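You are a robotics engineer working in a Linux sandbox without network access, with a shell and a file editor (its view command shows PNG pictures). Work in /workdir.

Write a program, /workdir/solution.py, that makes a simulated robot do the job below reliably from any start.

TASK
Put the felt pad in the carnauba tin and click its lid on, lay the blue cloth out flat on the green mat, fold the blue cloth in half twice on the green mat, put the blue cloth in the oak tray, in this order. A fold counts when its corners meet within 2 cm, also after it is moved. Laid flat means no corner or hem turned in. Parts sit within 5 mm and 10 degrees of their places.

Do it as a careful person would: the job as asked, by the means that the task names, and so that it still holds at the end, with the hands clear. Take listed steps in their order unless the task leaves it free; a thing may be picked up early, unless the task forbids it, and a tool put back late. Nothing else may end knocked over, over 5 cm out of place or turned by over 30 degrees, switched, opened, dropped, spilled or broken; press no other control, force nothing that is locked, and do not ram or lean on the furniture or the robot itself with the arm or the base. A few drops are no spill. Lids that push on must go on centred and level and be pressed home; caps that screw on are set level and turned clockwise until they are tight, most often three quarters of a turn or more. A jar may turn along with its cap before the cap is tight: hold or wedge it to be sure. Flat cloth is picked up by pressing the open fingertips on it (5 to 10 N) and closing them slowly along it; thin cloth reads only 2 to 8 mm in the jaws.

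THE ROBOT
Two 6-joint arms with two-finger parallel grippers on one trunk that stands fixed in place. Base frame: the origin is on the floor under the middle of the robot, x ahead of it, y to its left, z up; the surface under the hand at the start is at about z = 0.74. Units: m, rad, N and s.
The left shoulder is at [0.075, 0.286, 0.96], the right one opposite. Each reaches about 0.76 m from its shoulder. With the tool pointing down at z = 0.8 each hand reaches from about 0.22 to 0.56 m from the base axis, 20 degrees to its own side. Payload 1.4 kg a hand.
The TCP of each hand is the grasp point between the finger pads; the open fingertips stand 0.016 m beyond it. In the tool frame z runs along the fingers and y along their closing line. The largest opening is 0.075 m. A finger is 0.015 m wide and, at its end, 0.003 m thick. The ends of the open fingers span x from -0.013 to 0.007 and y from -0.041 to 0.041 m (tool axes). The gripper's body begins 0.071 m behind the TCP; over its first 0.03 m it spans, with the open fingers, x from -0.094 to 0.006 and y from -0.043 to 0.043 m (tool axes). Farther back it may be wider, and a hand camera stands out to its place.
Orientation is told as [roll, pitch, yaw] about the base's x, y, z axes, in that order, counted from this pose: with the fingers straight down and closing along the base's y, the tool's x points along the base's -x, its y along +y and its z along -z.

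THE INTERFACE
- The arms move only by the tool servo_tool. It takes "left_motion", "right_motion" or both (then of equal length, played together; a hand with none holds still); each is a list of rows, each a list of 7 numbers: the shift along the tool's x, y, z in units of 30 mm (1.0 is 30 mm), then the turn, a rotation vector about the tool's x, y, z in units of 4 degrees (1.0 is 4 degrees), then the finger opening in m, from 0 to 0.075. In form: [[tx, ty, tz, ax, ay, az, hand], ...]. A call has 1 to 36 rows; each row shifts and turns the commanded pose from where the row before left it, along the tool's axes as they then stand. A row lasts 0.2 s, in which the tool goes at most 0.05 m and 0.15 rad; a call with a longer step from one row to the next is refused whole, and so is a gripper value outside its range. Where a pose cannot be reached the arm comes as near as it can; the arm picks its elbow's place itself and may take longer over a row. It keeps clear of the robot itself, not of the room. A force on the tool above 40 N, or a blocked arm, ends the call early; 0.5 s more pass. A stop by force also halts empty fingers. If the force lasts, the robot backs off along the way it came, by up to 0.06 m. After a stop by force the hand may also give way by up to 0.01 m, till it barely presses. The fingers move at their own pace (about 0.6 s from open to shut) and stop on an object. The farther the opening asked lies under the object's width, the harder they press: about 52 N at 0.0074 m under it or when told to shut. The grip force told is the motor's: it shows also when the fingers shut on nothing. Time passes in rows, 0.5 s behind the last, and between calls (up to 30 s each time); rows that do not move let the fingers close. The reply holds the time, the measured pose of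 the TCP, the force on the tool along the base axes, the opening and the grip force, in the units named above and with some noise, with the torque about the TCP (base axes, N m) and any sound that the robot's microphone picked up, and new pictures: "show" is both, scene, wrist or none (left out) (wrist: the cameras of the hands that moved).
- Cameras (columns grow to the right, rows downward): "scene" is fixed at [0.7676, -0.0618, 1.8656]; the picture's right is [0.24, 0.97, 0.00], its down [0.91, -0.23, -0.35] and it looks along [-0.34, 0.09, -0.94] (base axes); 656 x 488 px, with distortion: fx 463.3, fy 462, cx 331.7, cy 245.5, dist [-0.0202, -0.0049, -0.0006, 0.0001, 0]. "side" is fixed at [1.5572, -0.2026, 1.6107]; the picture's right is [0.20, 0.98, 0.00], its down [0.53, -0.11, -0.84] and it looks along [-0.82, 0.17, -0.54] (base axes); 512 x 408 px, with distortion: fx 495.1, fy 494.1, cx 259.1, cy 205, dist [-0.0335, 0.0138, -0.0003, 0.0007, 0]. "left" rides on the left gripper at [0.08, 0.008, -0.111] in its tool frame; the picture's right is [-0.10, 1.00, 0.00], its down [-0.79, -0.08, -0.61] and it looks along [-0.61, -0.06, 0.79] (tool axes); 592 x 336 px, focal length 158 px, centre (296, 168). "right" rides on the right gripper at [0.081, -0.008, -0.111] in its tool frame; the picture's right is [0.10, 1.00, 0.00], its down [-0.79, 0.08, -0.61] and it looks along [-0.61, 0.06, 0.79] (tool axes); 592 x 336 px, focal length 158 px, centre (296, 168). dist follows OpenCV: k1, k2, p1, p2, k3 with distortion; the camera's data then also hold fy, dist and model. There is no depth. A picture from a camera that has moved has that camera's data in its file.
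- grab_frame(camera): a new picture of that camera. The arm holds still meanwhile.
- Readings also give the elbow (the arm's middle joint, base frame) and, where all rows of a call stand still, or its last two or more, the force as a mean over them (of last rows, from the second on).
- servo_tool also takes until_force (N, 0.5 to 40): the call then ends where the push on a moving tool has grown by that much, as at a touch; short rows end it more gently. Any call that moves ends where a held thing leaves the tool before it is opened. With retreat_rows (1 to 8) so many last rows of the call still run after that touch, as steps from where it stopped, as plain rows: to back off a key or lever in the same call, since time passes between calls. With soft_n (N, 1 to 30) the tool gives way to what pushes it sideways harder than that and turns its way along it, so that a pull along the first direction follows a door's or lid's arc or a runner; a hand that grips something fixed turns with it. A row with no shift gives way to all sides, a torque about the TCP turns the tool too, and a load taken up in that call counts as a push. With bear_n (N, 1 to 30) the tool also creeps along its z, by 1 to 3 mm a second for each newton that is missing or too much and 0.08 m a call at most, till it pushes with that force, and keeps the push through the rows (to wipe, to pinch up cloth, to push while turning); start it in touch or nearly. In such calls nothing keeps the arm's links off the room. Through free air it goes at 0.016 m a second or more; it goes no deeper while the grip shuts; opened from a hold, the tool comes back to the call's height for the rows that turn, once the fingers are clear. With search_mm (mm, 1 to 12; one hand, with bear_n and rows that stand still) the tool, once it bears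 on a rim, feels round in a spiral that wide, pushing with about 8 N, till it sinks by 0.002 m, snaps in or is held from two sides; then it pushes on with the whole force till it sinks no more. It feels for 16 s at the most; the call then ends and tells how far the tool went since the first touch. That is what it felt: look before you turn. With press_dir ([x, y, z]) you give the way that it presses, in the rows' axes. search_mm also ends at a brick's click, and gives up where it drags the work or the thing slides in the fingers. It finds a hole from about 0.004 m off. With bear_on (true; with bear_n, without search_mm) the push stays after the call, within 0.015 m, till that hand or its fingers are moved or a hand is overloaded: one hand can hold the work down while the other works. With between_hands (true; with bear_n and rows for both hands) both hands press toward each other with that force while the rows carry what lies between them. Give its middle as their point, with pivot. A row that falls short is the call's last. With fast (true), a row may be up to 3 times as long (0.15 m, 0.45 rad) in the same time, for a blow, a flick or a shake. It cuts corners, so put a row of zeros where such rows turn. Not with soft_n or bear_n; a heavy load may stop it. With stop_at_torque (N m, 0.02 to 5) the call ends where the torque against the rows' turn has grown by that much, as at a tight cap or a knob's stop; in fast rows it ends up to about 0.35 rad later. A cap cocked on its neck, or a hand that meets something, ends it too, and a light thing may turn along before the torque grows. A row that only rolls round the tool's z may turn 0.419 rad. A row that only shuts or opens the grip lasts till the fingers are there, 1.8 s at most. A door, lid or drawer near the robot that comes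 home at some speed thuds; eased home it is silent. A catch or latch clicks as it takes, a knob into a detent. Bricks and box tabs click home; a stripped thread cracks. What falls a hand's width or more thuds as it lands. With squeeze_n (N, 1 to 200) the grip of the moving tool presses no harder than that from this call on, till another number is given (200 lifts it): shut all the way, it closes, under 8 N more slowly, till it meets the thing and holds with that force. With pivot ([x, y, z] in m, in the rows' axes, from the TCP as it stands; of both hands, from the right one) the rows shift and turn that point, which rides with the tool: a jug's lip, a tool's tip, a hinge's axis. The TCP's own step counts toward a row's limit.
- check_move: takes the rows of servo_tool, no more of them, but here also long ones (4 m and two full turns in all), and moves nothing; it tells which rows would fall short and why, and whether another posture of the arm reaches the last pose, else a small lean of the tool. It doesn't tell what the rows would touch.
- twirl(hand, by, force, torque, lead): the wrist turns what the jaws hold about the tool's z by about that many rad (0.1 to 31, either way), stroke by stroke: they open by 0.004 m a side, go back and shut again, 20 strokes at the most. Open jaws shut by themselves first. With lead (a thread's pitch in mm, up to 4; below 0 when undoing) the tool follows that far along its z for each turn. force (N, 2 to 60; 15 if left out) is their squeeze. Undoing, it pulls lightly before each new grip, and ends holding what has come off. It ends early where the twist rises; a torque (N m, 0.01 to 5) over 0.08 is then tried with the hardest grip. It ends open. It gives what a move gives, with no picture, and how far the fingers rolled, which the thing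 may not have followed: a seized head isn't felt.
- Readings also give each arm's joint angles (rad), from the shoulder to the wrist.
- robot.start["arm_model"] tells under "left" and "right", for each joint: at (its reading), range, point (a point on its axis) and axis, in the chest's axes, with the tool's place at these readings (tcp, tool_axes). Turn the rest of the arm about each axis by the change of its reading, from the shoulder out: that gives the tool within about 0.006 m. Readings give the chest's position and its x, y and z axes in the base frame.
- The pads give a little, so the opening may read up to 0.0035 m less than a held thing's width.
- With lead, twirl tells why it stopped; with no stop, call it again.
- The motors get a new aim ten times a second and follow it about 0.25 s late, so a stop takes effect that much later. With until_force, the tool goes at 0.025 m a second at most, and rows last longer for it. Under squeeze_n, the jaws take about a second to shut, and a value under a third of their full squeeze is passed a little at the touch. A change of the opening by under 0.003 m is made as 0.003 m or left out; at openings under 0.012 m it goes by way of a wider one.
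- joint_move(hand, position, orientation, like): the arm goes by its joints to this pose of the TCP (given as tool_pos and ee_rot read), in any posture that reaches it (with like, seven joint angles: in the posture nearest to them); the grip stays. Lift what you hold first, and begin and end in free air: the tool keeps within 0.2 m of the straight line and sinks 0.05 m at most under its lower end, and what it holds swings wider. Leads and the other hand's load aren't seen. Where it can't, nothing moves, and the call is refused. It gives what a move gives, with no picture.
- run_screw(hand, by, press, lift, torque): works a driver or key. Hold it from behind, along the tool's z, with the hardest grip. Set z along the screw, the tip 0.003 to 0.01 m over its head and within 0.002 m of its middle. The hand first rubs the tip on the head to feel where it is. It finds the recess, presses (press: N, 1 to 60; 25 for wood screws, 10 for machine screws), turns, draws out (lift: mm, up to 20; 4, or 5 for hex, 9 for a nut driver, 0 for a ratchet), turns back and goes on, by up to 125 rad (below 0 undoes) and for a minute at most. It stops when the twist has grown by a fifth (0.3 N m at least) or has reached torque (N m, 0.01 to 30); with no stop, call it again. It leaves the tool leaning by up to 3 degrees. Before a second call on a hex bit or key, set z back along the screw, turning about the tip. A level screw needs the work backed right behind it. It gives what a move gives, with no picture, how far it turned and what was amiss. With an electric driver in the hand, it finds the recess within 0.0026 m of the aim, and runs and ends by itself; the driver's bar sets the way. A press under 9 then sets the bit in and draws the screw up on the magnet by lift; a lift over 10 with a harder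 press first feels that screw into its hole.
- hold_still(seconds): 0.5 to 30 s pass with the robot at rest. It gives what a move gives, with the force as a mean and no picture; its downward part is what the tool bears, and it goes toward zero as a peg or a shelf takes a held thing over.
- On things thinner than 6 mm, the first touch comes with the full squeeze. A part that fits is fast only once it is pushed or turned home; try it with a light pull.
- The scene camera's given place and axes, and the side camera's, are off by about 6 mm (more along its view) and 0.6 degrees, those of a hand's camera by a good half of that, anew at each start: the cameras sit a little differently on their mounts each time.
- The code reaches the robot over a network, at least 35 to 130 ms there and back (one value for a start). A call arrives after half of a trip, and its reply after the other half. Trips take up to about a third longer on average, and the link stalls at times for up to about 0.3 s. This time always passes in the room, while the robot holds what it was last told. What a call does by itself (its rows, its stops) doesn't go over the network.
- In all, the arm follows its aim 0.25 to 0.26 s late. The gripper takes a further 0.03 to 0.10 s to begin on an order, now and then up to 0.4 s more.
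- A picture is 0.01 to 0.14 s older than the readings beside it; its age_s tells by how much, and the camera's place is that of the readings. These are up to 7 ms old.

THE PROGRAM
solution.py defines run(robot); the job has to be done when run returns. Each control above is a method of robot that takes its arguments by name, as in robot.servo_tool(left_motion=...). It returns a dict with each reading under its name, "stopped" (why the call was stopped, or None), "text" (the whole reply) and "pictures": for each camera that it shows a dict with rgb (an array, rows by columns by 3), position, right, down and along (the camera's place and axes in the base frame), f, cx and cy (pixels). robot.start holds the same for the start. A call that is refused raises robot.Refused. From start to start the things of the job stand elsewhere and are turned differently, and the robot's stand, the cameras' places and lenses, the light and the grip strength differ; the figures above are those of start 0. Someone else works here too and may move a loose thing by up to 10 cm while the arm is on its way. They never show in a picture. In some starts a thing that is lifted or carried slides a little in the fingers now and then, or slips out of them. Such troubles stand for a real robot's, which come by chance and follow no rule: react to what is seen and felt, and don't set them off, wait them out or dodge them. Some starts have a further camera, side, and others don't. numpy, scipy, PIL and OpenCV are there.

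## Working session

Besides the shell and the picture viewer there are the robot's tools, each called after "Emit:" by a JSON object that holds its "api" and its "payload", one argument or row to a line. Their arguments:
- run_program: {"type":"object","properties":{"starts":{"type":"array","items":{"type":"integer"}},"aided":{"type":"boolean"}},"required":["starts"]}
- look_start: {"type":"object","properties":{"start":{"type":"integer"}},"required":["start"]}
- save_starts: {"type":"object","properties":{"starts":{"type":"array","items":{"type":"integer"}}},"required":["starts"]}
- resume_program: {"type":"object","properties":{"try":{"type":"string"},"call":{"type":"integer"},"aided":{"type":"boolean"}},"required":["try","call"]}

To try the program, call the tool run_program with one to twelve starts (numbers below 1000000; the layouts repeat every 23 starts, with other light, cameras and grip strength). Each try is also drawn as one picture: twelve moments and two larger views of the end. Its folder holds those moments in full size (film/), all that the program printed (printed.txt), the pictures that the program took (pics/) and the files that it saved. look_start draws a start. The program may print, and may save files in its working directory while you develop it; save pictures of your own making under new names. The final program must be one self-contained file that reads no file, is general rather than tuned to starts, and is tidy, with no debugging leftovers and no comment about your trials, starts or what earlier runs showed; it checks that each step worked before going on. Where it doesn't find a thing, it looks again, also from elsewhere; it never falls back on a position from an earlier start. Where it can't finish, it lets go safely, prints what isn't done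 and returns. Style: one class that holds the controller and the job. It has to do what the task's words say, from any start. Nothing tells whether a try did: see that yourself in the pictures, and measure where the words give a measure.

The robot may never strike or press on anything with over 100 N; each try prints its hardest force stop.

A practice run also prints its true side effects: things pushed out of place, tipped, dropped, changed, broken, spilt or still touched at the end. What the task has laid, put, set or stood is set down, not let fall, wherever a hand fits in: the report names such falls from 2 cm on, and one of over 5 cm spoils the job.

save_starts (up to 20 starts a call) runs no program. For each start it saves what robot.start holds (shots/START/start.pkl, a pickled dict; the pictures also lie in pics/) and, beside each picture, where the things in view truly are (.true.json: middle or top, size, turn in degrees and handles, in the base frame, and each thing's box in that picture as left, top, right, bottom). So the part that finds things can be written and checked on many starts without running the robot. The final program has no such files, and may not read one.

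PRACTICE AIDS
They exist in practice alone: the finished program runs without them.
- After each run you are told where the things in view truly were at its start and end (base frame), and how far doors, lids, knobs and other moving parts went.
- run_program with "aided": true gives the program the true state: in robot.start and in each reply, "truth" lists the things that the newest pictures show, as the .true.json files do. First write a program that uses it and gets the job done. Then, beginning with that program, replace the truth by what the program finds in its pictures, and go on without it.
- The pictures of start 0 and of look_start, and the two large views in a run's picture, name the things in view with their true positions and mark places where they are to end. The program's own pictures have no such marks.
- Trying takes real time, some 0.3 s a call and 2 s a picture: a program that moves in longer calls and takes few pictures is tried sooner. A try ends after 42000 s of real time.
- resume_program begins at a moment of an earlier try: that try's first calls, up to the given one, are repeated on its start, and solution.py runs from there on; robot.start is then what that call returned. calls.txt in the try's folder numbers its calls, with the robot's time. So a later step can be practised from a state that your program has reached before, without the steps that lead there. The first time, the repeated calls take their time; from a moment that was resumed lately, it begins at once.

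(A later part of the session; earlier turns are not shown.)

```bash
cd /workdir; cat src/42_cloth_vision.py dev/harness.py dev/full.py; cat src/60_tray.py
```

```text
# ---------------------------------------------------------------- the cloth in pictures

def cloth_outline(view, mat):
    """Places 2 mm apart round the cloth, anticlockwise; None if it does not show."""
    places = grid(mat[:2] + [0.0, 0.05], 0.6, 0.002)
    blue = (from_above(view, "blue", places, TABLE + 0.003) > BLUE) & (into_frame(mat, places)[..., 0] > -MAT / 2 - 0.05)
    mask = largest_patch(morph(morph(blue, cv2.MORPH_OPEN, 1), cv2.MORPH_CLOSE, 5))
    if mask.sum() < 1000:
        return None
    line = ndimage.gaussian_filter1d(outlines(mask)[0], 1.5, axis=0, mode="wrap")
    line = places[0, 0] + 0.002 * line[:, ::-1]
    along = np.cumsum(length(line - np.roll(line, 1, axis=0)))
    steps = np.arange(0, along[-1], 0.002)
    return np.stack([np.interp(steps, along, part, period=along[-1]) for part in line.T], axis=-1)


def spread_of(outline):
    """The share of the cloth's area that its outline covers."""
    return cv2.contourArea(outline.astype(np.float32)) / CLOTH ** 2


def tips_of(outline):
    """Where the outline juts out: place, inner angle and the way inward."""
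    ahead = unit(np.roll(outline, -20, axis=0) - np.roll(outline, -4, axis=0))
    behind = unit(np.roll(outline, 20, axis=0) - np.roll(outline, 4, axis=0))
    angles = (bearing(behind) - bearing(ahead)) % (2 * np.pi)
    chords = length(np.roll(outline, -14, axis=0) - np.roll(outline, 14, axis=0))
    sharpest = (chords == ndimage.minimum_filter1d(chords, 21, mode="wrap")) & (angles < 2.6)
    return [Tip(outline[index], angles[index], heading(bearing(ahead[index]) + angles[index] / 2))
            for index in np.flatnonzero(sharpest)]


def near_any(tip, places):
    return any(length(tip.place - place) < 0.06 for place in places)


def pairs_of(outline, spent):
    """Pairs of tips for the two hands, with how unlike neighbouring corners they are, the likeliest first.

    Tips at places that are spent count less. Each pair tells whether the cloth lies beyond it.
    """
    pairs = []
    for left, right in permutations(tips_of(outline), 2):
        hem, bulge = left.place - right.place, aside(left.place, right.place, outline)
        if abs(bearing(hem) - np.pi / 2) < 1.3 and 0.18 < length(hem) < 1.12 * CLOTH:
            flaws = (abs(length(hem) - CLOTH) + min(bulge.max(), -bulge.min()) + 0.01 * (bulge.mean() < 0)
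                     + 0.04 * (abs(left.angle - np.pi / 2) + abs(right.angle - np.pi / 2))
                     + 0.02 * (near_any(left, spent) + near_any(right, spent)) ** 3)
            pairs.append((flaws, {"left": left, "right": right}, bulge.mean() > 0))
    return sorted(pairs, key=lambda pair: pair[0])


def four_corners(outline):
    """Corners of the four straight sides that fit the outline, and how far it strays from them."""
    box = cv2.boxPoints(cv2.minAreaRect(outline.astype(np.float32) * 1000)) / 1000
    corners = box[np.argsort(bearing(box - box.mean(axis=0)))].astype(float)
    corners = np.roll(corners, -np.argmax([unit(second - first)[0] for first, second in sides_of(corners)]), axis=0)
    for _ in range(3):
        gaps = abs(np.array([aside(first, second, outline) for first, second in sides_of(corners)]))
        lines = []
        for side in range(4):
            points = outline[gaps.argmin(axis=0) == side].astype(np.float32) * 1000
            if len(points) < 10:
                return corners, CLOTH
            dx, dy, x, y = cv2.fitLine(points, cv2.DIST_L1, 0, 0.01, 0.01).ravel()
            lines.append([dy, -dx, (dx * y - dy * x) / 1000])
        crossings = np.cross(np.roll(lines, 1, axis=0), lines)
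        if abs(crossings[:, 2]).min() < 0.5:
            return corners, CLOTH
        corners = (crossings[:, :2] / crossings[:, 2:]).astype(float)
    return corners, max(gaps.min(axis=0).max(), 0.7 * length(outline[:, None] - corners).min(axis=0).max())


def corner_tip(corners, index):
    ways = unit(corners[[index - 1, (index + 1) % 4]] - corners[index])
    return Tip(corners[index], np.pi / 2, unit(ways.sum(axis=0)))


def side_middle(view, first, second):
    """The middle of a side of the cloth: at the woven stripe next to halfway, where one shows."""
    middle, along = (first + second) / 2, unit(second - first)
    steps, depths = np.arange(-0.024, 0.0241, 0.001), np.linspace(0.008, 0.03, 12)
    places = middle + steps[:, None, None] * along + depths[:, None] * heading(bearing(along) + np.pi / 2)
    light = sample(view["rgb"][..., 0], project(view, at_height(places, TABLE + 0.004))).mean(axis=1)
    light = ndimage.gaussian_filter1d(light, 2)
    return middle + steps[light.argmax()] * along * (light.max() > 1.15 * np.median(light))


def halving_line(view, corners):
    """A tip for each hand at the middles of the left and right sides, such that the hands face each other."""
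    right, left = side_middle(view, *corners[:2]), side_middle(view, *corners[2:])
    across = unit(right - left)
    return {"left": Tip(left, np.pi, across, bearing(across)), "right": Tip(right, np.pi, -across, bearing(-across))}


def misshape(outline, size):
    """How far an outline is from a rectangle of this size along x and y."""
    corners, stray = four_corners(outline)
    sides = length(np.roll(corners, -1, axis=0) - corners)
    return max(stray, abs(sides - np.tile(size, 2)).max() / 2)


import sys, os, time, pickle, copy, traceback, shutil, re
sys.path[:0]=['/workdir','/workdir/dev']
import job
from job import *
np.set_printoptions(precision=3,suppress=True,linewidth=220)
class Spy:
    def __init__(s,robot): s.r=robot; s.start=robot.start; s.Refused=robot.Refused; s.n=0; s.truth={}; s.take(robot.start); s.job=None; s.states={}; s.t=robot.start.get('time_s',0)
    def take(s,r):
        for t in r.get('truth') or []: s.truth[t['name']+(' floor' if t['name']=='oak tray' and 'top' in t else '')]=t
    def __getattr__(s,name):
        def f(**kw):
            if s.job: s.states[s.n]={k:(v if k=='gripper' else copy.deepcopy(v)) for k,v in s.job.__dict__.items() if k not in('robot','views','scene')}
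            t=time.time(); r=getattr(s.r,name)(**kw); s.n+=1; s.take(r)
            if name in('servo_tool','joint_move'):
                j=s.job; j.note(r); who=[f.name for f in traceback.extract_stack()[:-1] if f.name not in('play','move','go','travel')][-1]
                extra=[l for l in r['text'].split('\n') if 'reach' in l or not re.match(r'(left|right)[_ ]|time_s|chest|stopped in',l)]
                print(f"#{s.n} t{r['time_s']:.0f}+{r['time_s']-s.t:.1f} {who}",*[f"{h[0]}{j.tip(h)} F{np.round(r[h+'_wrist_force']).astype(int)} w{r[h+'_gripper_width']*1000:.1f} g{r[h+'_grasp_force']:.0f}" for h in SIDE if h+'_motion' in kw or kw.get('hand')==h],(r['stopped'] or '')[:75],*extra)
                s.t=r['time_s']
            return r
        return f
class Dev(Job):
    def __init__(s,robot,state=None):
        spy=Spy(robot); s.views=[]
        if state is None: super().__init__(spy)
        else: s.__dict__.update(state); s.robot=spy
        spy.job=s
    def look(s,camera,tag=None):
        v=super().look(camera); tag=tag or traceback.extract_stack()[-2].name
        name=f'v/{s.robot.n:03d}_{camera}_{tag}.png'; os.makedirs('v',exist_ok=True); cv2.imwrite(name,v['rgb'][:,:,::-1].astype(np.uint8))
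        s.views.append(dict({k:x for k,x in v.items() if k not in('rgb','grey','colour','blue')},name=name,n=s.robot.n,camera=camera,tag=tag,tint=s.tint[camera],truth=copy.deepcopy(s.robot.truth),mat=s.mat,tray=s.tray,hands={h:s.pose(h) for h in SIDE},widths={h:s.width(h) for h in SIDE}))
        return v
    def snap(s,tag,*cams):
        for c in cams:
            try: s.look(c,tag)
            except s.robot.Refused: pass
        if 'blue cloth' in s.robot.truth: print('   ',tag,s.corners().round(3).tolist(),s.robot.truth['blue cloth'].get('lies_open'),s.robot.truth['blue cloth']['top_z'])
    def w(s,p): return to_world(s.mat,s.robot.truth,p)
    def corners(s): return s.w(s.robot.truth['blue cloth']['own_corners'])
    def true(s,name): return s.w(s.robot.truth[name]['centre'])
    def fit_arm(s,hand,views):
        t=time.process_time(); r=super().fit_arm(hand,views); print('fit',hand,'px',r,'cpu %.1f'%(time.process_time()-t),((s.errors[hand]-USUAL_ERRORS)/ERROR_SPREAD).round(1)); return r
def to_world(mat,truth,p):
    p=np.array(p,float); m=truth['green mat']['top']; p[...,:2]=from_frame(mat,p[...,:2]-m[:2]); return p
def start_no(): return int(re.search(r'start(\d+)',os.getcwd()).group(1))
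def drive(robot,fn,resume=None,cls=Dev):
    out=sys.stdout; sys.stdout=open('log.txt','w',buffering=1); shutil.copy('/workdir/job.py','job_used.py'); t=time.time()
    j=cls(robot,state_at(*resume) if resume else None); msg=None
    if resume: j.robot.n=resume[1]
    try: msg=fn(j)
    except Exception as e: traceback.print_exc(file=sys.stdout); msg='EXC '+repr(e)
    finally:
        j.robot.states[j.robot.n]={k:v for k,v in j.__dict__.items() if k not in('robot','views','scene')}
        pickle.dump(j.views,open('views.pkl','wb')); pickle.dump(j.robot.states,open('states.pkl','wb')); print('RESULT',msg); sys.stdout=out
    print(msg or '','real %.0f cpu %.0f'%(time.time()-t,time.process_time()))
def views(run,pick=lambda v:True):
    for v in pickle.load(open(f'/workdir/runs/{run}/views.pkl','rb')):
        if not pick(v): continue
        v['rgb']=cv2.imread(f'/workdir/runs/{run}/'+v['name'])[:,:,::-1].astype(np.float32); v['grey']=v['rgb'].mean(2)
        v['colour']=chroma(v['rgb'])-(v['tint'] if v['tint'] is not None else (-.15,-.22)); v['blue']=v['colour'][...,1]-v['colour'][...,0]
        yield v
def top(v,middle,reach,step=0.001,z=TABLE):
    return np.nan_to_num(sample(v['rgb'],project(v,at_height(grid(middle,reach,step),z))))[:,:,::-1].astype(np.uint8).copy()
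def offline(run,n):
    j=Job.__new__(Job); j.__dict__.update(state_at(run,n)); return j
def state_at(run,n):
    S=pickle.load(open(f'/workdir/runs/{run}/states.pkl','rb')); return dict(dict(grips={}),**S[n])|dict(aim=S[n-1]['aim'],opening=S[n-1]['opening'])
from harness import *
def run_no(): return int(os.path.basename(os.getcwd())[:3])
def S(x): return str((np.asarray(x)*1000).round().astype(int).tolist()).replace(' ','')
class Lab(Dev):
    def see_cloth(s):
        o=super().see_cloth(); s.before=s.corners(); return o
    def order(s): a=s.before; return np.lexsort((a[:,2] if np.ptp(a[:,1])<.15 else a[:,1],a[:,0]>a[:,0].mean()))
    def mark(s,tag):
        s.look('right' if tag=='towed' else 'left',tag); o=s.order()
        if tag=='one': print('OFF idx',o,'one',S((s.corners()-s.before)[o,0]),S((s.corners()-s.before)[o,1]))
        if tag=='two': print('OFF w',*['%.1f'%(s.width(h)*1000) for h in SIDE],'dx',S((s.corners()-s.before)[o,0]))
        if tag=='hang': print('OFF drop',S((np.mean([s.tip(h)[2] for h in SIDE])-s.corners()[:,2])[o]),'g',S(length(s.tip('left')-s.tip('right'))-line_between(s.grips)[2]))
        if tag=='towed': t=s.corners(); print('OFF w%.1f %.0f'%(s.width('right')*1000,length(t[:,None]-t).max()*1000))
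    def laid(s,o,last):
        m=misshape(o,(CLOTH,CLOTH)); c=at_height(four_corners(o)[0],TABLE+.002); s.views[-1]['tag']='alSH'[int(last)]
        print('OFF','alSH'[int(last)]+(S(m) if m<.2 else '')+(S(length(c[:,None]-s.corners()).min(1)) if m<.03 else ''))
    def half(s,tag):
        o=s.see_cloth(); s.views[-1]['tag']=tag; t=s.corners(); D=length(t[:,None]-t)
        pr=sorted([(a,b) if t[a,2]>t[b,2] else (b,a) for a in range(4) for b in range(a) if D[a,b]<.12],key=lambda p:-t[p[0],1])
        print('OFF',tag,'#%d'%s.robot.n,S([t[a]-t[b] for a,b in pr])); return four_corners(o)[0],(max(D[a,b] for a,b in pr) if len(pr)==2 else 1)
    def square(s,tag,c):
        s.views[-1]['tag']=tag; t=s.corners(); t=t[np.argsort(t[:,2])]; f=np.r_[t.mean(0)[:2],bearing(c[2]-c[0])-np.pi/4]; d=length(t[:,None]-t).max()
        print('OFF',tag,'#%d'%s.robot.n,S(np.c_[into_frame(f,t),t[:,2]-t[0,2]]),'=%.0f'%(d*1000)); return d
    def begin(s):
        s.calibrate(); s.spot=np.clip([.44,0],s.mat[:2]-.035,s.mat[:2]+.03); s.see_tray(s.mat[:2]-[0,.33]); s.home=s.tray
    def small(s):
        s.put_pad_in_tin(); print('OFF pad t%d'%s.robot.t,S(s.true('felt pad')-s.true('carnauba wax tin')))
        s.put_lid_on(); print('OFF t%d'%s.robot.t,S(s.true('carnauba tin lid')-s.true('carnauba wax tin')))
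    def peer(s,hand,p,tag,lean=0.3,dist=.05,yaw=None):
        yaw=outward(hand,p) if yaw is None else yaw; P=leaning(p,yaw,lean); P=s.nearest_to(hand,shifted(P,-dist*(P[:3,:3]@[-.85,0,.52])))
        s.travel({hand:P},opening=OPEN,rest=2,height=P[2,3]); s.look(hand,tag)

    def views_of(self, place, height):
        """Pictures of a place, one after the other: the scene camera's, then the right hand's from above."""
        self.park()
        yield self.look("scene")
        for shift in ([0.0, 0.0], [-0.06, 0.06], [0.0, -0.08]):
            point = at_height(place + shift, TABLE + height)
            self.travel({"right": self.nearest_to("right", leaning(point, outward("right", point), -0.4))}, rest=1)
            yield self.look("right")

    # ------------------------------------------------------------ the tray

    def see_tray(self, near):
        for view in self.views_of(near, 0.2):
            tray = find_tray(view, self.mat)
            if tray is not None:
                self.tray = tray
                return
        raise RuntimeError("the oak tray was not found")

    def wall_grip(self, goal):
        """The poses from and to which to slide the tray, by the wall that lies most in line with its middle."""
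        grips = []
        for side, along in product(np.pi * np.array([0.5, 1, 1.5]), np.linspace(-0.07, 0.07, 8)):
            wall = TRAY_WALL * heading(side) + along * heading(side + np.pi / 2)
            first, last = from_frame(self.tray, wall), from_frame(goal, wall)
            facing = outward("right", (first + last) / 2)
            yaw = facing + wrapped(self.tray[2] + side + np.pi / 2 - facing, np.pi)
            ends = [self.reaching("right", at_height(place, TRAY_FLOOR + 0.015), yaw=yaw + angle)
                    for place, angle in ((first, 0), (last, wrapped(goal[2] - self.tray[2])))]
            if all(end is not None for end in ends):
                lever = abs(aside(first, last, from_frame(self.tray, [0.04, 0])))
                grips.append((lever + 0.3 * max(end[2, 2] for end in ends), *ends))
        if not grips:
            raise RuntimeError("the tray is out of reach")
        return min(grips, key=lambda grip: grip[0])[1:]

    def slide_tray(self, goal):
        """Slides the tray over the bench into this frame."""
        for within in (0.012, 0.015, 0.018, 0.022, 0.026):
            if length(goal[:2] - self.tray[:2]) < within and abs(wrapped(goal[2] - self.tray[2])) < 6 * within:
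                return
            start, end = self.wall_grip(goal)
            self.travel({"right": shifted(start, 0.025 * UP)}, opening=0.028)
            self.settle({"right": shifted(start, 0.025 * UP)}, within=0.003)
            self.go("right", start, speed=0.08)
            self.go("right", None, opening=0.0, squeeze_n=200)
            if self.width("right") > 0.004:
                self.go("right", end, speed=0.06, rest=2)
                self.settle({"right": end}, within=0.003, tries=1)
                self.go("right", self.pose("right"))
            self.let_go("right", opening=0.024)
            self.see_tray(goal[:2])
        raise RuntimeError("the tray would not slide")

    def plan_bench(self):
        """Chooses where the tray stands during the work, and over which corner of its well the cloth will come."""
        reach = from_frame(self.tray, list(product((-TRAY_OUTER, TRAY_LEDGE), (-TRAY_OUTER, TRAY_OUTER))))
        away = min(0, self.spot[1] - CLOTH / 2 - 0.045 - reach[:, 1].max())
        plans = []
        for corner, hindrance in ((-1, 0.6), (1, 0.15), (3, 0.0), (5, 0.0)):
            way = self.tray[2] + corner * np.pi / 4
            start = self.tray[0] + RUN_UP * np.cos(way)
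            ahead = np.clip(start, max(self.mat[0] - 0.12, 0.35), 0.6) - start
            plans.append((abs(wrapped(way - np.pi / 2)) + hindrance + 4 * abs(ahead), ahead, corner * np.pi / 4))
        _, ahead, self.entry = min(plans)
        to_bench_edge = min(0, self.mat[0] - MAT / 2 - 0.015 - reach[:, 0].min())
        return self.tray + [max(ahead, to_bench_edge), away, 0]

    # ------------------------------------------------------------ pad, tin and lid

    def spy(self, view, thing, near, reach):
        """The middle of the top of pad or lid, if it shows near a place."""
        for within in (reach, 0.02):
            on_tin = thing is LID and length(near - self.tin) < 0.02
            level = SEAT if on_tin else level_at(self.tray, near)
            near = find_round(view, thing, near, within, level, thing.look)
            if near is None:
                return None
        return at_height(near, level + thing.height)

    def seek(self, thing):
        middle = from_frame(self.tray, [0.07, 0])
        for view in self.views_of(middle, 0.16):
            top = self.spy(view, thing, middle, 0.3)
            if top is not None:
                return top
        raise RuntimeError(f"the {thing.name} was not found")

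    def views_of_tin(self):
        for height in (0.035, 0.06):
            above = self.reaching("right", at_height(self.tin, RIM + height), 0.2)
            if above is None:
                raise RuntimeError("the tin is out of reach")
            self.travel({"right": above}, height=above[2, 3], opening=OPEN, rest=1)
            yield self.look("right")

    def seek_tin(self):
        """Finds the open tin on the tray's ledge, and measures its place from close by."""
        ledge = from_frame(self.tray, [(TRAY_OUTER + TRAY_LEDGE) / 2, 0])
        for view in self.views_of(ledge, 0.16):
            self.tin = find_round(view, TIN, ledge, 0.12, LEDGE_TOP, TIN.look)
            for close in () if self.tin is None else self.views_of_tin():
                place = find_round(close, TIN, self.tin, 0.03, LEDGE_TOP, TIN.look)
                if place is not None:
                    self.tin = place
                    return
        raise RuntimeError("the tin was not found")

    def grip_round(self, top, opening):
        """The pose at a round thing's top that keeps the fingers off tin and walls, with a lean that suits the tin."""
        def cramped(twist):
            fingers = rectangle(np.r_[top[:2], outward("right", top) + twist], (0.024, opening + 0.01))
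            walls = abs(abs(into_frame(self.tray, fingers)).max(axis=1) - TRAY_WALL) - 0.005
            return 0.002 * abs(twist) - min(walls.min(), length(fingers - self.tin).min() - 0.034, 0.006)

        for twist, lean in product(sorted(np.arange(-1.5, 1.6, 0.25), key=cramped), np.arange(0.1, 0.8, 0.04)):
            grip = leaning(top, outward("right", top) + twist, lean)
            at_tin = leaning(at_height(self.tin, SEAT), outward("right", self.tin), lean)
            if all(self.can_reach("right", shifted(pose, up * UP)) for pose in (grip, at_tin) for up in (-0.02, 0.05)):
                return grip, at_tin
        raise RuntimeError("a part lies out of reach")

    def fetch(self, thing):
        """Picks pad or lid up once it stays where it was seen; the pose that holds it on the tin's seat, or None."""
        top, opening = self.seek(thing), 2 * thing.radius + 0.016
        for _ in range(5):
            grip, at_tin = self.grip_round(top, opening)
            self.travel({"right": shifted(grip, 0.012 * UP)}, height=TRAY_TOP + 0.045, opening=opening, rest=2)
            seen, top = top, self.spy(self.look("right"), thing, top[:2], 0.12)
            if top is None:
                top = self.seek(thing)
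            elif length(top - seen) < 0.008:
                break
        else:
            return None
        self.settle({"right": placed(grip, top + 0.005 * UP)})
        self.settle({"right": placed(grip, top - thing.bite * UP)}, tries=2)
        self.go("right", None, opening=0.0, squeeze_n=thing.squeeze)
        depth = top[2] - self.tip("right")[2]
        if self.holds(thing):
            self.go("right", placed(grip, at_height(top, max(top[2], TRAY_TOP + thing.height))), speed=0.1)
        if self.holds(thing):
            return shifted(at_tin, (thing.height - depth) * UP)
        self.let_go("right", opening=opening)
        return None

    def holds(self, thing):
        return -0.011 < self.width("right") - 2 * thing.radius < 0.005

    def bring(self, thing, seated):
        """Carries pad or lid over the tin; the seated pose, corrected for how it sits in the fingers, or None."""
        above = shifted(seated, 0.02 * UP)
        self.go("right", shifted(above, at_height(0.06 * unit(self.tip("right")[:2] - self.tin), 0)), above,
                speed=0.1, rest=1)
        view = self.look("right")
        tip = self.tip("right")
        middle = find_round(view, thing, tip, thing.radius / 2, tip[2] + SEAT - seated[2, 3], "felt", "metal")
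        if not self.holds(thing):
            self.let_go("right", opening=OPEN)
            return None
        return seated if middle is None else shifted(seated, at_height(tip[:2] - middle, 0))

    def release_pad(self, seated):
        """Feels for the tin's mouth with the pad, and lets go as low as the fingers can still open over the rim."""
        for miss in FEELING:
            at_rim = placed(seated, at_height(from_frame(np.r_[seated[:2, 3], yaw_of(seated)], 1.5 * miss), RIM))
            self.settle({"right": shifted(at_rim, 0.016 * UP)}, within=0.001)
            self.settle({"right": shifted(at_rim, 0.005 * UP)}, tries=2)
            if self.tip("right")[2] < RIM + 0.009:
                break
        for height in (0.009, 0.013, 0.017):
            self.go("right", None, opening=0.048)
            if self.width("right") > 0.045:
                break
            self.go("right", None, opening=0.0)
            self.settle({"right": shifted(at_rim, height * UP)}, tries=2)
        self.withdraw("right")

    def pad_is_seated(self):
        return any(find_round(view, PAD, self.tin, 0.008, WAX, PAD.look) is not None for view in self.views_of_tin())

    def stroke_rim(self, angle):
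        """Passes the shut fingers over the tin from one side, so that a pad that caught on its rim tips in."""
        over = self.nearest_to("right", leaning(at_height(self.tin, RIM + 0.007), outward("right", self.tin), 0.1))
        beside = shifted(over, at_height(0.055 * heading(yaw_of(over) + angle), 0))
        self.travel({"right": beside}, opening=0.0)
        self.go("right", over, speed=0.04)

    def put_pad_in_tin(self):
        self.seek_tin()
        for _ in range(6):
            seated = self.fetch(PAD)
            seated = None if seated is None else self.bring(PAD, seated)
            if seated is not None:
                self.release_pad(seated)
            for angle in np.pi * np.array([0, 1, 0.5, -0.5, 0]):
                if self.pad_is_seated():
                    return
                if seated is not None:
                    self.stroke_rim(angle)
        raise RuntimeError("the pad would not go into the tin")

    def seat_lid(self, seated):
        """Hooks the tilted lid over the tin's near rim and rolls it level; tells whether it sank onto its seat."""
        yaw, middle = yaw_of(seated), at_height(self.tin, SEAT + LID.height / 2)

        def held(out, up, tilt=0.0):
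            swing = tilted(pose_of(middle, np.eye(3)), yaw, tilt) @ shifted(seated, -middle)
            return shifted(swing, at_height(out * heading(yaw), up))

        self.go("right", held(-0.008, 0.027, 0.33))
        self.settle({"right": held(-0.008, 0.012, 0.33)})
        self.settle({"right": held(0.003, 0.011, 0.33)})
        self.go("right", held(0.008, 0.001), held(0.0, -0.005), rows=6, rest=1)
        return self.tip("right")[2] < seated[2, 3] + 0.004

    def press_home(self):
        """Bears down harder and harder until a click is heard, then eases off."""
        pose = self.pose("right")
        for force in range(9, 46, 4):
            if self.clicked or not self.go("right", pushing("right", pose, -force * UP), rows=2):
                break
        self.go("right", pose, rows=3)

    def put_lid_on(self):
        for _ in range(5):
            seated, self.clicked = self.fetch(LID), False
            for miss in FEELING:
                aim = None if seated is None else self.bring(LID, seated)
                if aim is None:
                    break
                if self.seat_lid(shifted(aim, turn("z", yaw_of(aim)) @ at_height(miss, 0))) or self.clicked:
                    self.press_home()
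                if self.clicked:
                    break
                self.go("right", shifted(aim, 0.03 * UP), speed=0.08)
            else:
                in_well = shifted(seated, at_height(self.tray[:2] - self.tin, TRAY_FLOOR - SEAT))
                self.travel({"right": self.nearest_to("right", in_well)}, height=RIM + 0.03, speed=0.1)
            self.let_go("right", opening=OPEN)
            if self.clicked and any(self.spy(view, LID, self.tin, 0.02) is not None for view in self.views_of_tin()):
                return
        raise RuntimeError("the lid would not click on")
```

```bash
cd /workdir; cat src/30_vision.py src/40_tray_vision.py; ls dev runs | head -150; cat dev/sq.py dev/gv.py dev/pick.py dev/of.py
```

```text
# ---------------------------------------------------------------- pictures

def camera_pose(picture):
    axes = np.array([picture["right"], picture["down"], picture["along"]]).T
    return pose_of(picture["position"], Rotation.from_matrix(axes).as_matrix())


def distorted(view, flat):
    k1, k2, p1, p2, k3 = view["dist"]
    x, y = flat[..., 0], flat[..., 1]
    r2 = x * x + y * y
    scale = 1 + r2 * (k1 + r2 * (k2 + r2 * k3))
    return np.stack([x * scale + 2 * p1 * x * y + p2 * (r2 + 2 * x * x),
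                     y * scale + 2 * p2 * x * y + p1 * (r2 + 2 * y * y)], axis=-1)


def project(view, points):
    local = carried(np.linalg.inv(view["pose"]), points)
    flat = local[..., :2] / np.maximum(local[..., 2:], 1e-3)
    return (distorted(view, flat) if view["dist"].any() else flat) * view["focal"] + view["centre"]


def sight_lines(view, pixels):
    """Rays through the pixels, in the camera's axes."""
    seen = (np.asarray(pixels, float) - view["centre"]) / view["focal"]
    flat = seen.copy()
    for _ in range(4 if view["dist"].any() else 0):
        flat += seen - distorted(view, flat)
    return at_height(flat, 1.0)


def on_plane(view, pixels, height):
    rays = sight_lines(view, pixels) @ view["pose"][:3, :3].T
    origin = view["pose"][:3, 3]
    return (origin + rays * (height - origin[2]) / np.minimum(rays[..., 2:], -1e-3))[..., :2]


def sample(image, pixels):
    """The image at a 2-D array of pixel places; NaN outside of it."""
    return cv2.remap(image.astype(np.float32), pixels.astype(np.float32), None, cv2.INTER_LINEAR,
                     borderMode=cv2.BORDER_CONSTANT, borderValue=(np.nan,) * 4)


def grid(middle, reach, step):
    """A square of places on the table; its rows run with x, its columns with y."""
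    line = np.arange(-reach, reach + step / 2, step)
    return np.stack(np.meshgrid(line, line, indexing="ij"), axis=-1) + np.asarray(middle)[:2]


def pixel_grid(view):
    return np.moveaxis(np.indices(view["rgb"].shape[:2])[::-1], 0, -1)


def chroma(rgb):
    """Logarithms of red and of blue against green."""
    logs = np.log(cv2.GaussianBlur(rgb, (0, 0), 0.7) + 6)
    return logs[..., ::2] - logs[..., 1:2]


def disc(radius):
    return cv2.getStructuringElement(cv2.MORPH_ELLIPSE, (2 * int(radius) + 1,) * 2)


def morph(mask, operation, radius):
    return cv2.morphologyEx(mask.astype(np.uint8), operation, disc(radius)) > 0


def largest_patch(mask):
    labels, count = ndimage.label(mask)
    return labels == 1 + np.bincount(labels.ravel())[1:].argmax() if count else mask


def outlines(mask):
    found = cv2.findContours(mask.astype(np.uint8), cv2.RETR_EXTERNAL, cv2.CHAIN_APPROX_NONE)[0]
    return [line[:, 0].astype(float) for line in sorted(found, key=len, reverse=True)]


def over_bench(view):
    places = on_plane(view, pixel_grid(view), TABLE)
    return (abs(places[..., 0] - 0.52) < 0.36) & (abs(places[..., 1] + 0.08) < 0.55)


def mat_tint(view, mat):
    """The mat's colour in this camera, found as what is greener than the bench; None if unseen."""
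    colours, light, bench = chroma(view["rgb"]), view["rgb"].min(axis=2), over_bench(view)
    if bench.sum() < 2000:
        return None
    white = np.median(colours[bench & (light >= np.percentile(light[bench], 85))], axis=0)
    green = bench & (colours < white - 0.05).all(axis=2) & (light > 40)
    if mat is not None:
        green &= abs(into_frame(mat, on_plane(view, pixel_grid(view), TABLE))).max(axis=2) < MAT / 2
    return np.median(colours[green], axis=0) if green.sum() > 2500 else None


def mat_edge(view):
    """Pixels, to a fraction, where the mat borders on the bare bench."""
    green = (length(view["colour"]) < 0.09) & over_bench(view) & (view["grey"] > 40)
    steps = np.arange(-4, 4.01, 0.25)
    found = [np.empty((0, 2))]
    for line in outlines(morph(green, cv2.MORPH_OPEN, 2)):
        if len(line) < 60:
            break
        normal = unit(np.roll(line, -4, axis=0) - np.roll(line, 4, axis=0))[:, ::-1] * [-1, 1]
        across = line[:, None] + steps[:, None] * normal[:, None]
        grey, beyond = sample(view["grey"], across), sample(view["colour"], across)[:, -3]
        dark, bright = grey[:, :5].mean(axis=1), grey[:, -6:].mean(axis=1)
        good = (bright > 1.2 * dark) & (beyond > 0.03).all(axis=1) & np.isfinite(grey).all(axis=1)
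        rise = (grey[good] - dark[good, None]) / (bright - dark)[good, None]
        offset = steps[-1] + 0.125 - 0.25 * np.clip(2 * rise - 0.5, 0, 1).sum(axis=1)
        found.append(line[good] + offset[:, None] * normal[good])
    found = np.concatenate(found)
    return found[::max(1, len(found) // 70)]


def off_mat_edge(pose, rays, mat):
    """By what angle each ray of a camera passes the nearest edge of the mat."""
    corners = carried(np.linalg.inv(pose), at_height(rectangle(mat, MAT), TABLE))
    normals = np.cross(corners, np.roll(corners, -1, axis=0))
    misses = rays @ (normals / length(normals[:, :2])[:, None]).T
    return misses[np.arange(len(rays)), abs(misses).argmin(axis=1)]


def find_mat(view):
    """The mat's frame; None unless enough of its edge shows."""
    edge = on_plane(view, mat_edge(view), TABLE)
    if len(edge) < 40:
        return None
    bounds = np.percentile(edge, [4, 96], axis=0)

    def misfit(frame):
        return abs(into_frame(frame, edge)).max(axis=1) - MAT / 2

    fits = [least_squares(misfit, [*middle, yaw], loss="cauchy", f_scale=0.004)
            for middle in (bounds[0] + MAT / 2, bounds[1] - MAT / 2) for yaw in (-0.4, 0, 0.4)]
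    best = min(fits, key=lambda fit: fit.cost)
    return np.r_[best.x[:2], wrapped(best.x[2], np.pi / 2)] if np.median(abs(best.fun)) < 0.006 else None


def gripper_shape(views, expected):
    """The open gripper's pixels in its own camera, and those of its two fingertips."""
    ends, levels = [], []
    for view, (column, row) in product(views, expected.astype(int)):
        patch = cv2.resize(view["grey"][row - 18:row + 29, column - 20:column + 21], None, fx=4, fy=4,
                           interpolation=cv2.INTER_CUBIC)
        levels.append((np.percentile(patch[-20:], 10) + np.percentile(patch[:50], 25)) / 2)
        rows, columns = np.nonzero(largest_patch(patch <= levels[-1]))
        end = np.array([columns[rows < rows.min() + 6].mean() + 0.5, rows.min()])
        ends.append(end / 4 - 0.5 + [column - 20, row - 18])
    grey = np.percentile([view["grey"] for view in views], 70, axis=0)
    body = largest_patch(morph(grey < np.percentile(levels, 70), cv2.MORPH_OPEN, 1))
    return morph(ndimage.binary_fill_holes(body), cv2.MORPH_DILATE, 4), np.median(np.reshape(ends, (-1, 2, 2)), axis=0)

# ---------------------------------------------------------------- the tray and its things in pictures

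def from_above(view, name, places, height):
    """A channel of the picture at places of one height; NaN where they do not show."""
    pixels = project(view, at_height(places, height))
    values = sample(view[name], pixels)
    values[sample(view["blind"], pixels) > 0] = np.nan
    return values


def matched(image, pattern):
    return cv2.filter2D(image.astype(np.float32), -1, pattern.astype(np.float32), borderType=cv2.BORDER_CONSTANT)


def edge_votes(view, places, height, patterns):
    """For each pattern (weights, bearings of its normals) and place, how well edges of the picture run along it."""
    logs = np.log(from_above(view, "rgb", places, height) + 10)
    slope = np.nan_to_num(cv2.Sobel(logs, -1, 0, 1, ksize=5) + 1j * cv2.Sobel(logs, -1, 1, 0, ksize=5))
    edges = (slope ** 2).sum(axis=2) / ((abs(slope) ** 2).sum(axis=2) + 100)
    return np.array([(matched(edges.real, weights * np.cos(2 * normals))
                      + matched(edges.imag, weights * np.sin(2 * normals))) / weights.sum()
                     for weights, normals in patterns])


def beyond_tray(tray, places):
    """How far places lie outside of the tray."""
    along, across = np.moveaxis(into_frame(tray, places), -1, 0)
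    return np.max([along - TRAY_LEDGE, -along - TRAY_OUTER, abs(across) - TRAY_OUTER], axis=0)


def level_at(tray, place):
    """The height of what a small thing stands on there."""
    if beyond_tray(tray, place) > 0:
        return TABLE
    return LEDGE_TOP if into_frame(tray, place)[0] > TRAY_OUTER else TRAY_FLOOR


def find_tray(view, mat):
    """The tray's frame (the middle of its well, heading for its ledge); None unless most of it shows."""
    places, offset = grid(mat[:2] - [0, 0.15], 0.6, 0.004), (TRAY_LEDGE - TRAY_OUTER) / 2
    colour = from_above(view, "blue", places, LEDGE_TOP)
    wood = (colour < WOOD) & (into_frame(mat, places)[..., 0] > -MAT / 2 - 0.04)
    gaps = ndimage.label(~morph(wood, cv2.MORPH_CLOSE, 2))[0]
    wood = morph((gaps == 0) | (np.bincount(gaps.ravel()) < 3000)[gaps], cv2.MORPH_OPEN, 3)
    votes, yaws, scores = np.where(wood, 0.5, -0.5) * np.isfinite(colour), np.radians(np.arange(0, 180, 6)), []
    for yaw in yaws:
        beyond = beyond_tray(np.r_[-offset * heading(yaw), yaw], grid([0, 0], 0.24, 0.004))
        inside, around = beyond < -0.004, abs(beyond - 0.02) < 0.014
        scores.append(matched(votes, inside / inside.sum() - around / around.sum()))
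    if np.max(scores) < 0.6:
        return None
    best, row, column = np.unravel_index(np.argmax(scores), np.shape(scores))
    middle, yaws = places[row, column], yaws[best] + np.radians(np.arange(-7, 8))
    places, offsets, toward = grid(middle, 0.24, 0.002), grid([0, 0], 0.17, 0.002), view["pose"][:2, 3] - middle

    def square(yaw, size, facing):
        normals = yaw + np.round((bearing(offsets) - yaw) / (np.pi / 2)) * np.pi / 2
        weights = np.exp(-((length(offsets) * np.cos(bearing(offsets) - normals) - size) / 0.002) ** 2)
        return weights * (facing * heading(normals) @ toward >= 0), normals

    scores = sum(edge_votes(view, places, height, (square(yaw, size, facing) for yaw in yaws)) / (1 + abs(facing))
                 for height, size, facing in ((TRAY_TOP, TRAY_INNER, 0), (TRAY_TOP, TRAY_OUTER, 0),
                                              (TRAY_FLOOR, TRAY_INNER, -1), (TABLE, TRAY_OUTER, 1)))
    scores *= abs(length(places - middle) - offset) < 0.03
    best, row, column = np.unravel_index(scores.argmax(), scores.shape)
    well = places[row, column]
    return np.r_[well, yaws[best] - np.pi * ((middle - well) @ heading(yaws[best]) < 0)]


def find_round(view, thing, near, reach, level, *looks):
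    """The middle of a round thing that stands near a place and whose top has one of these looks, or None."""
    places, offsets = grid(near, reach + 0.04, 0.001), grid([0, 0], 0.032, 0.001)
    rim = np.exp(-((length(offsets) - thing.radius) / 0.001) ** 2)
    foot = rim * (offsets @ (view["pose"][:2, 3] - near[:2]) > 0)
    scores = (edge_votes(view, places, level + thing.height, [(rim, bearing(offsets))])
              + 0.4 * edge_votes(view, places, level, [(foot, bearing(offsets))]))[0]
    peaks = (scores == ndimage.maximum_filter(scores, 41)) & (scores > 0.42) & (length(places - near[:2]) < reach)
    for row, column in np.argwhere(peaks)[np.argsort(-scores[peaks])]:
        patch = np.s_[row - 2:row + 3, column - 2:column + 3]
        weights = np.maximum(scores[patch] - 0.9 * scores[row, column], 0)
        middle = np.tensordot(weights, places[patch]) / weights.sum()
        if look_of(view, middle, level + thing.height) in looks:
            return middle
    return None


def look_of(view, middle, height):
    """What a round top shows: wax (or wood), felt or metal; None if it is hidden."""
    rings = middle + np.array([0.004, 0.008, 0.012, 0.036, 0.042])[:, None, None] * heading(np.arange(0, 6.28, 0.2))
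    colour, grey = (np.ma.masked_invalid(from_above(view, name, rings, height)) for name in ("blue", "grey"))
    colour, light = np.ma.median(colour[:3]), np.ma.median(grey[:3]) / np.ma.median(grey[3:])
    if grey[:3].count() < 30 or colour > BLUE:
        return None
    return "wax" if colour < -0.38 else "felt" if colour > -0.09 and light < 0.88 else "metal"


dev:
__pycache__
a.py
batch_full.py
cal.pkl
cal.py
cal2.py
cal3.py
cal4.py
cal5.py
col.py
cv.py
ed.py
ex.py
f1v.py
fl.py
fold1.py
fold2.py
fr.py
full.py
fv.py
fv2.py
gv.py
harness.py
kin.py
kn.py
kp.py
kp2.py
lay.py
lib.py
mont.py
of.py
ov.py
par.py
pe.py
pick.py
probe.pkl
pv.py
pw.py
reach2.py
sp.py
sq.py
st.py
sv.py
tips.py
tl.py
tp.py
wg.py
wv.py

runs:
003_start0
004_start0
005_start0
005_start1
005_start14
005_start5
005_start7
005_start8
006_start0
006_start2
006_start5
006_start7
007_start0
007_start14
007_start5
007_start7
008_start0
008_start2
008_start5
008_start7
009_start0
009_start23
010_start0
010_start2
010_start7
011_start0
011_start23
011_start25
011_start7
012_start0
012_start23
012_start30
012_start46
012_start53
012_start7
013_start0
013_start1
013_start3
013_start6
013_start7
013_start8
014_start0
014_start1
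014_start14
014_start3
014_start5
014_start6
014_start7
014_start8
015_start3
016_start3
017_start0
017_start11
017_start12
017_start16
017_start2
017_start20
017_start4
017_start7
018_start7
019_start7
020_start7
021_start7
022_start7
023_start7
024_start7
025_start7
026_start0
027_start0
028_start7
029_start7
030_start7
031_start7
032_start0
033_start7
034_start1
034_start14
034_start15
034_start16
034_start20
034_start3
034_start5
034_start6
034_start8
034_start9
035_start7
036_start0
037_start7
038_start0
039_start0
040_start0
041_start0
042_start0
043_start0
044_start0
045_start0
046_start0
047_start0
048_start0
# sequence of scene views in a fixed window: sq.py size cols from to runs
import sys; sys.path.insert(0,'/workdir/dev')
from harness import *
from mont import montage
S=int(sys.argv[1]); L=[]
for r in sys.argv[5:]:
    log=open(f'runs/{r}/log.txt').read()
    for v in views(r,lambda v:v['camera']=='scene' and v['tag'] not in('calibrate','views_of') and int(sys.argv[3])<=v['n']<=int(sys.argv[4])):
        m=np.array([.49,.08]); R=.35; im=top(v,m,R,2*R/(S-1))[:S,:S].copy()
        if 'blue cloth' in v['truth']:
            for p in to_world(v['mat'],v['truth'],v['truth']['blue cloth']['own_corners']): cv2.circle(im,tuple(int(x) for x in ((p[:2]-m+R)/(2*R)*S)[::-1]),2,(0,0,255),-1)
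        L.append((im,f"{r.split('start')[1]}:{v['n']}"))
montage([x[0] for x in L],int(sys.argv[2]),1,labels=[x[1] for x in L])
# rows of wrist crops + scene close-ups: gv.py regex cols size runs...
import sys; sys.path.insert(0,'/workdir/dev')
from harness import *
from mont import montage
def close(v,S,reach=None):
    c=to_world(v['mat'],v['truth'],v['truth']['blue cloth']['own_corners']) if 'blue cloth' in v['truth'] else []; o=cloth_outline(v,v['mat'])
    if o is None: o=rectangle(v['mat'],.6)
    m=(o.min(0)+o.max(0))/2; r=reach or np.ptp(o,axis=0).max()/2+.02
    im=top(v,m,r,2*r/(S-1))[:S,:S].copy()
    for p in c: cv2.circle(im,tuple(int(x) for x in ((p[:2]-m+r)/(2*r)*S)[::-1]),2,(0,0,255),-1)
    return im
def cell(v,S): return close(v,S) if v['camera']=='scene' else cv2.resize(v['rgb'][60:220,216:376,::-1].astype(np.uint8),(S,S),interpolation=cv2.INTER_CUBIC)
if __name__=='__main__':
    S=int(sys.argv[3]); L=[(cell(v,S),f"{r[:3]}/{r.split('start')[1]}:{v['n']}") for r in sys.argv[4:] for v in views(r,lambda v:re.fullmatch(sys.argv[1],v['tag']))]
    montage([x[0] for x in L],int(sys.argv[2]),1,labels=[x[1] for x in L])
# pick.py size cols run:n,n,n ...
import sys; sys.path.insert(0,'/workdir/dev')
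from gv import *
S=int(sys.argv[1]); L=[]
for a in sys.argv[3:]:
    r,ns=a.split(':'); r=r.replace('/','_start'); ns=[int(n) for n in ns.split(',')]
    for v in views(r,lambda v:v['n'] in ns):
        o=cloth_outline(v,v['mat']) if v['camera']=='scene' else None
        L.append((cell(v,S),f"{r.split('start')[1]}:{v['n']} {v['truth'].get('blue cloth',{}).get('lies_open')}"+(' %.0f'%(misshape(o,(CLOTH,CLOTH))*1000) if o is not None else '')))
montage([x[0] for x in L],int(sys.argv[2]),1,labels=[x[1] for x in L])
import sys,glob,os
for a in sys.argv[1:]:
  for p in sorted(glob.glob(f'/workdir/runs/{a}' if '_' in a else f'/workdir/runs/{a}_*'),key=lambda p:int(p.split('start')[1])):
    r=os.path.basename(p); print(r[:3]+'/'+r.split('start')[1],' | '.join(l[4:].strip() for l in open(p+'/log.txt') if l.startswith(('OFF','RESULT EXC'))).replace('| NL','\n   '))
```

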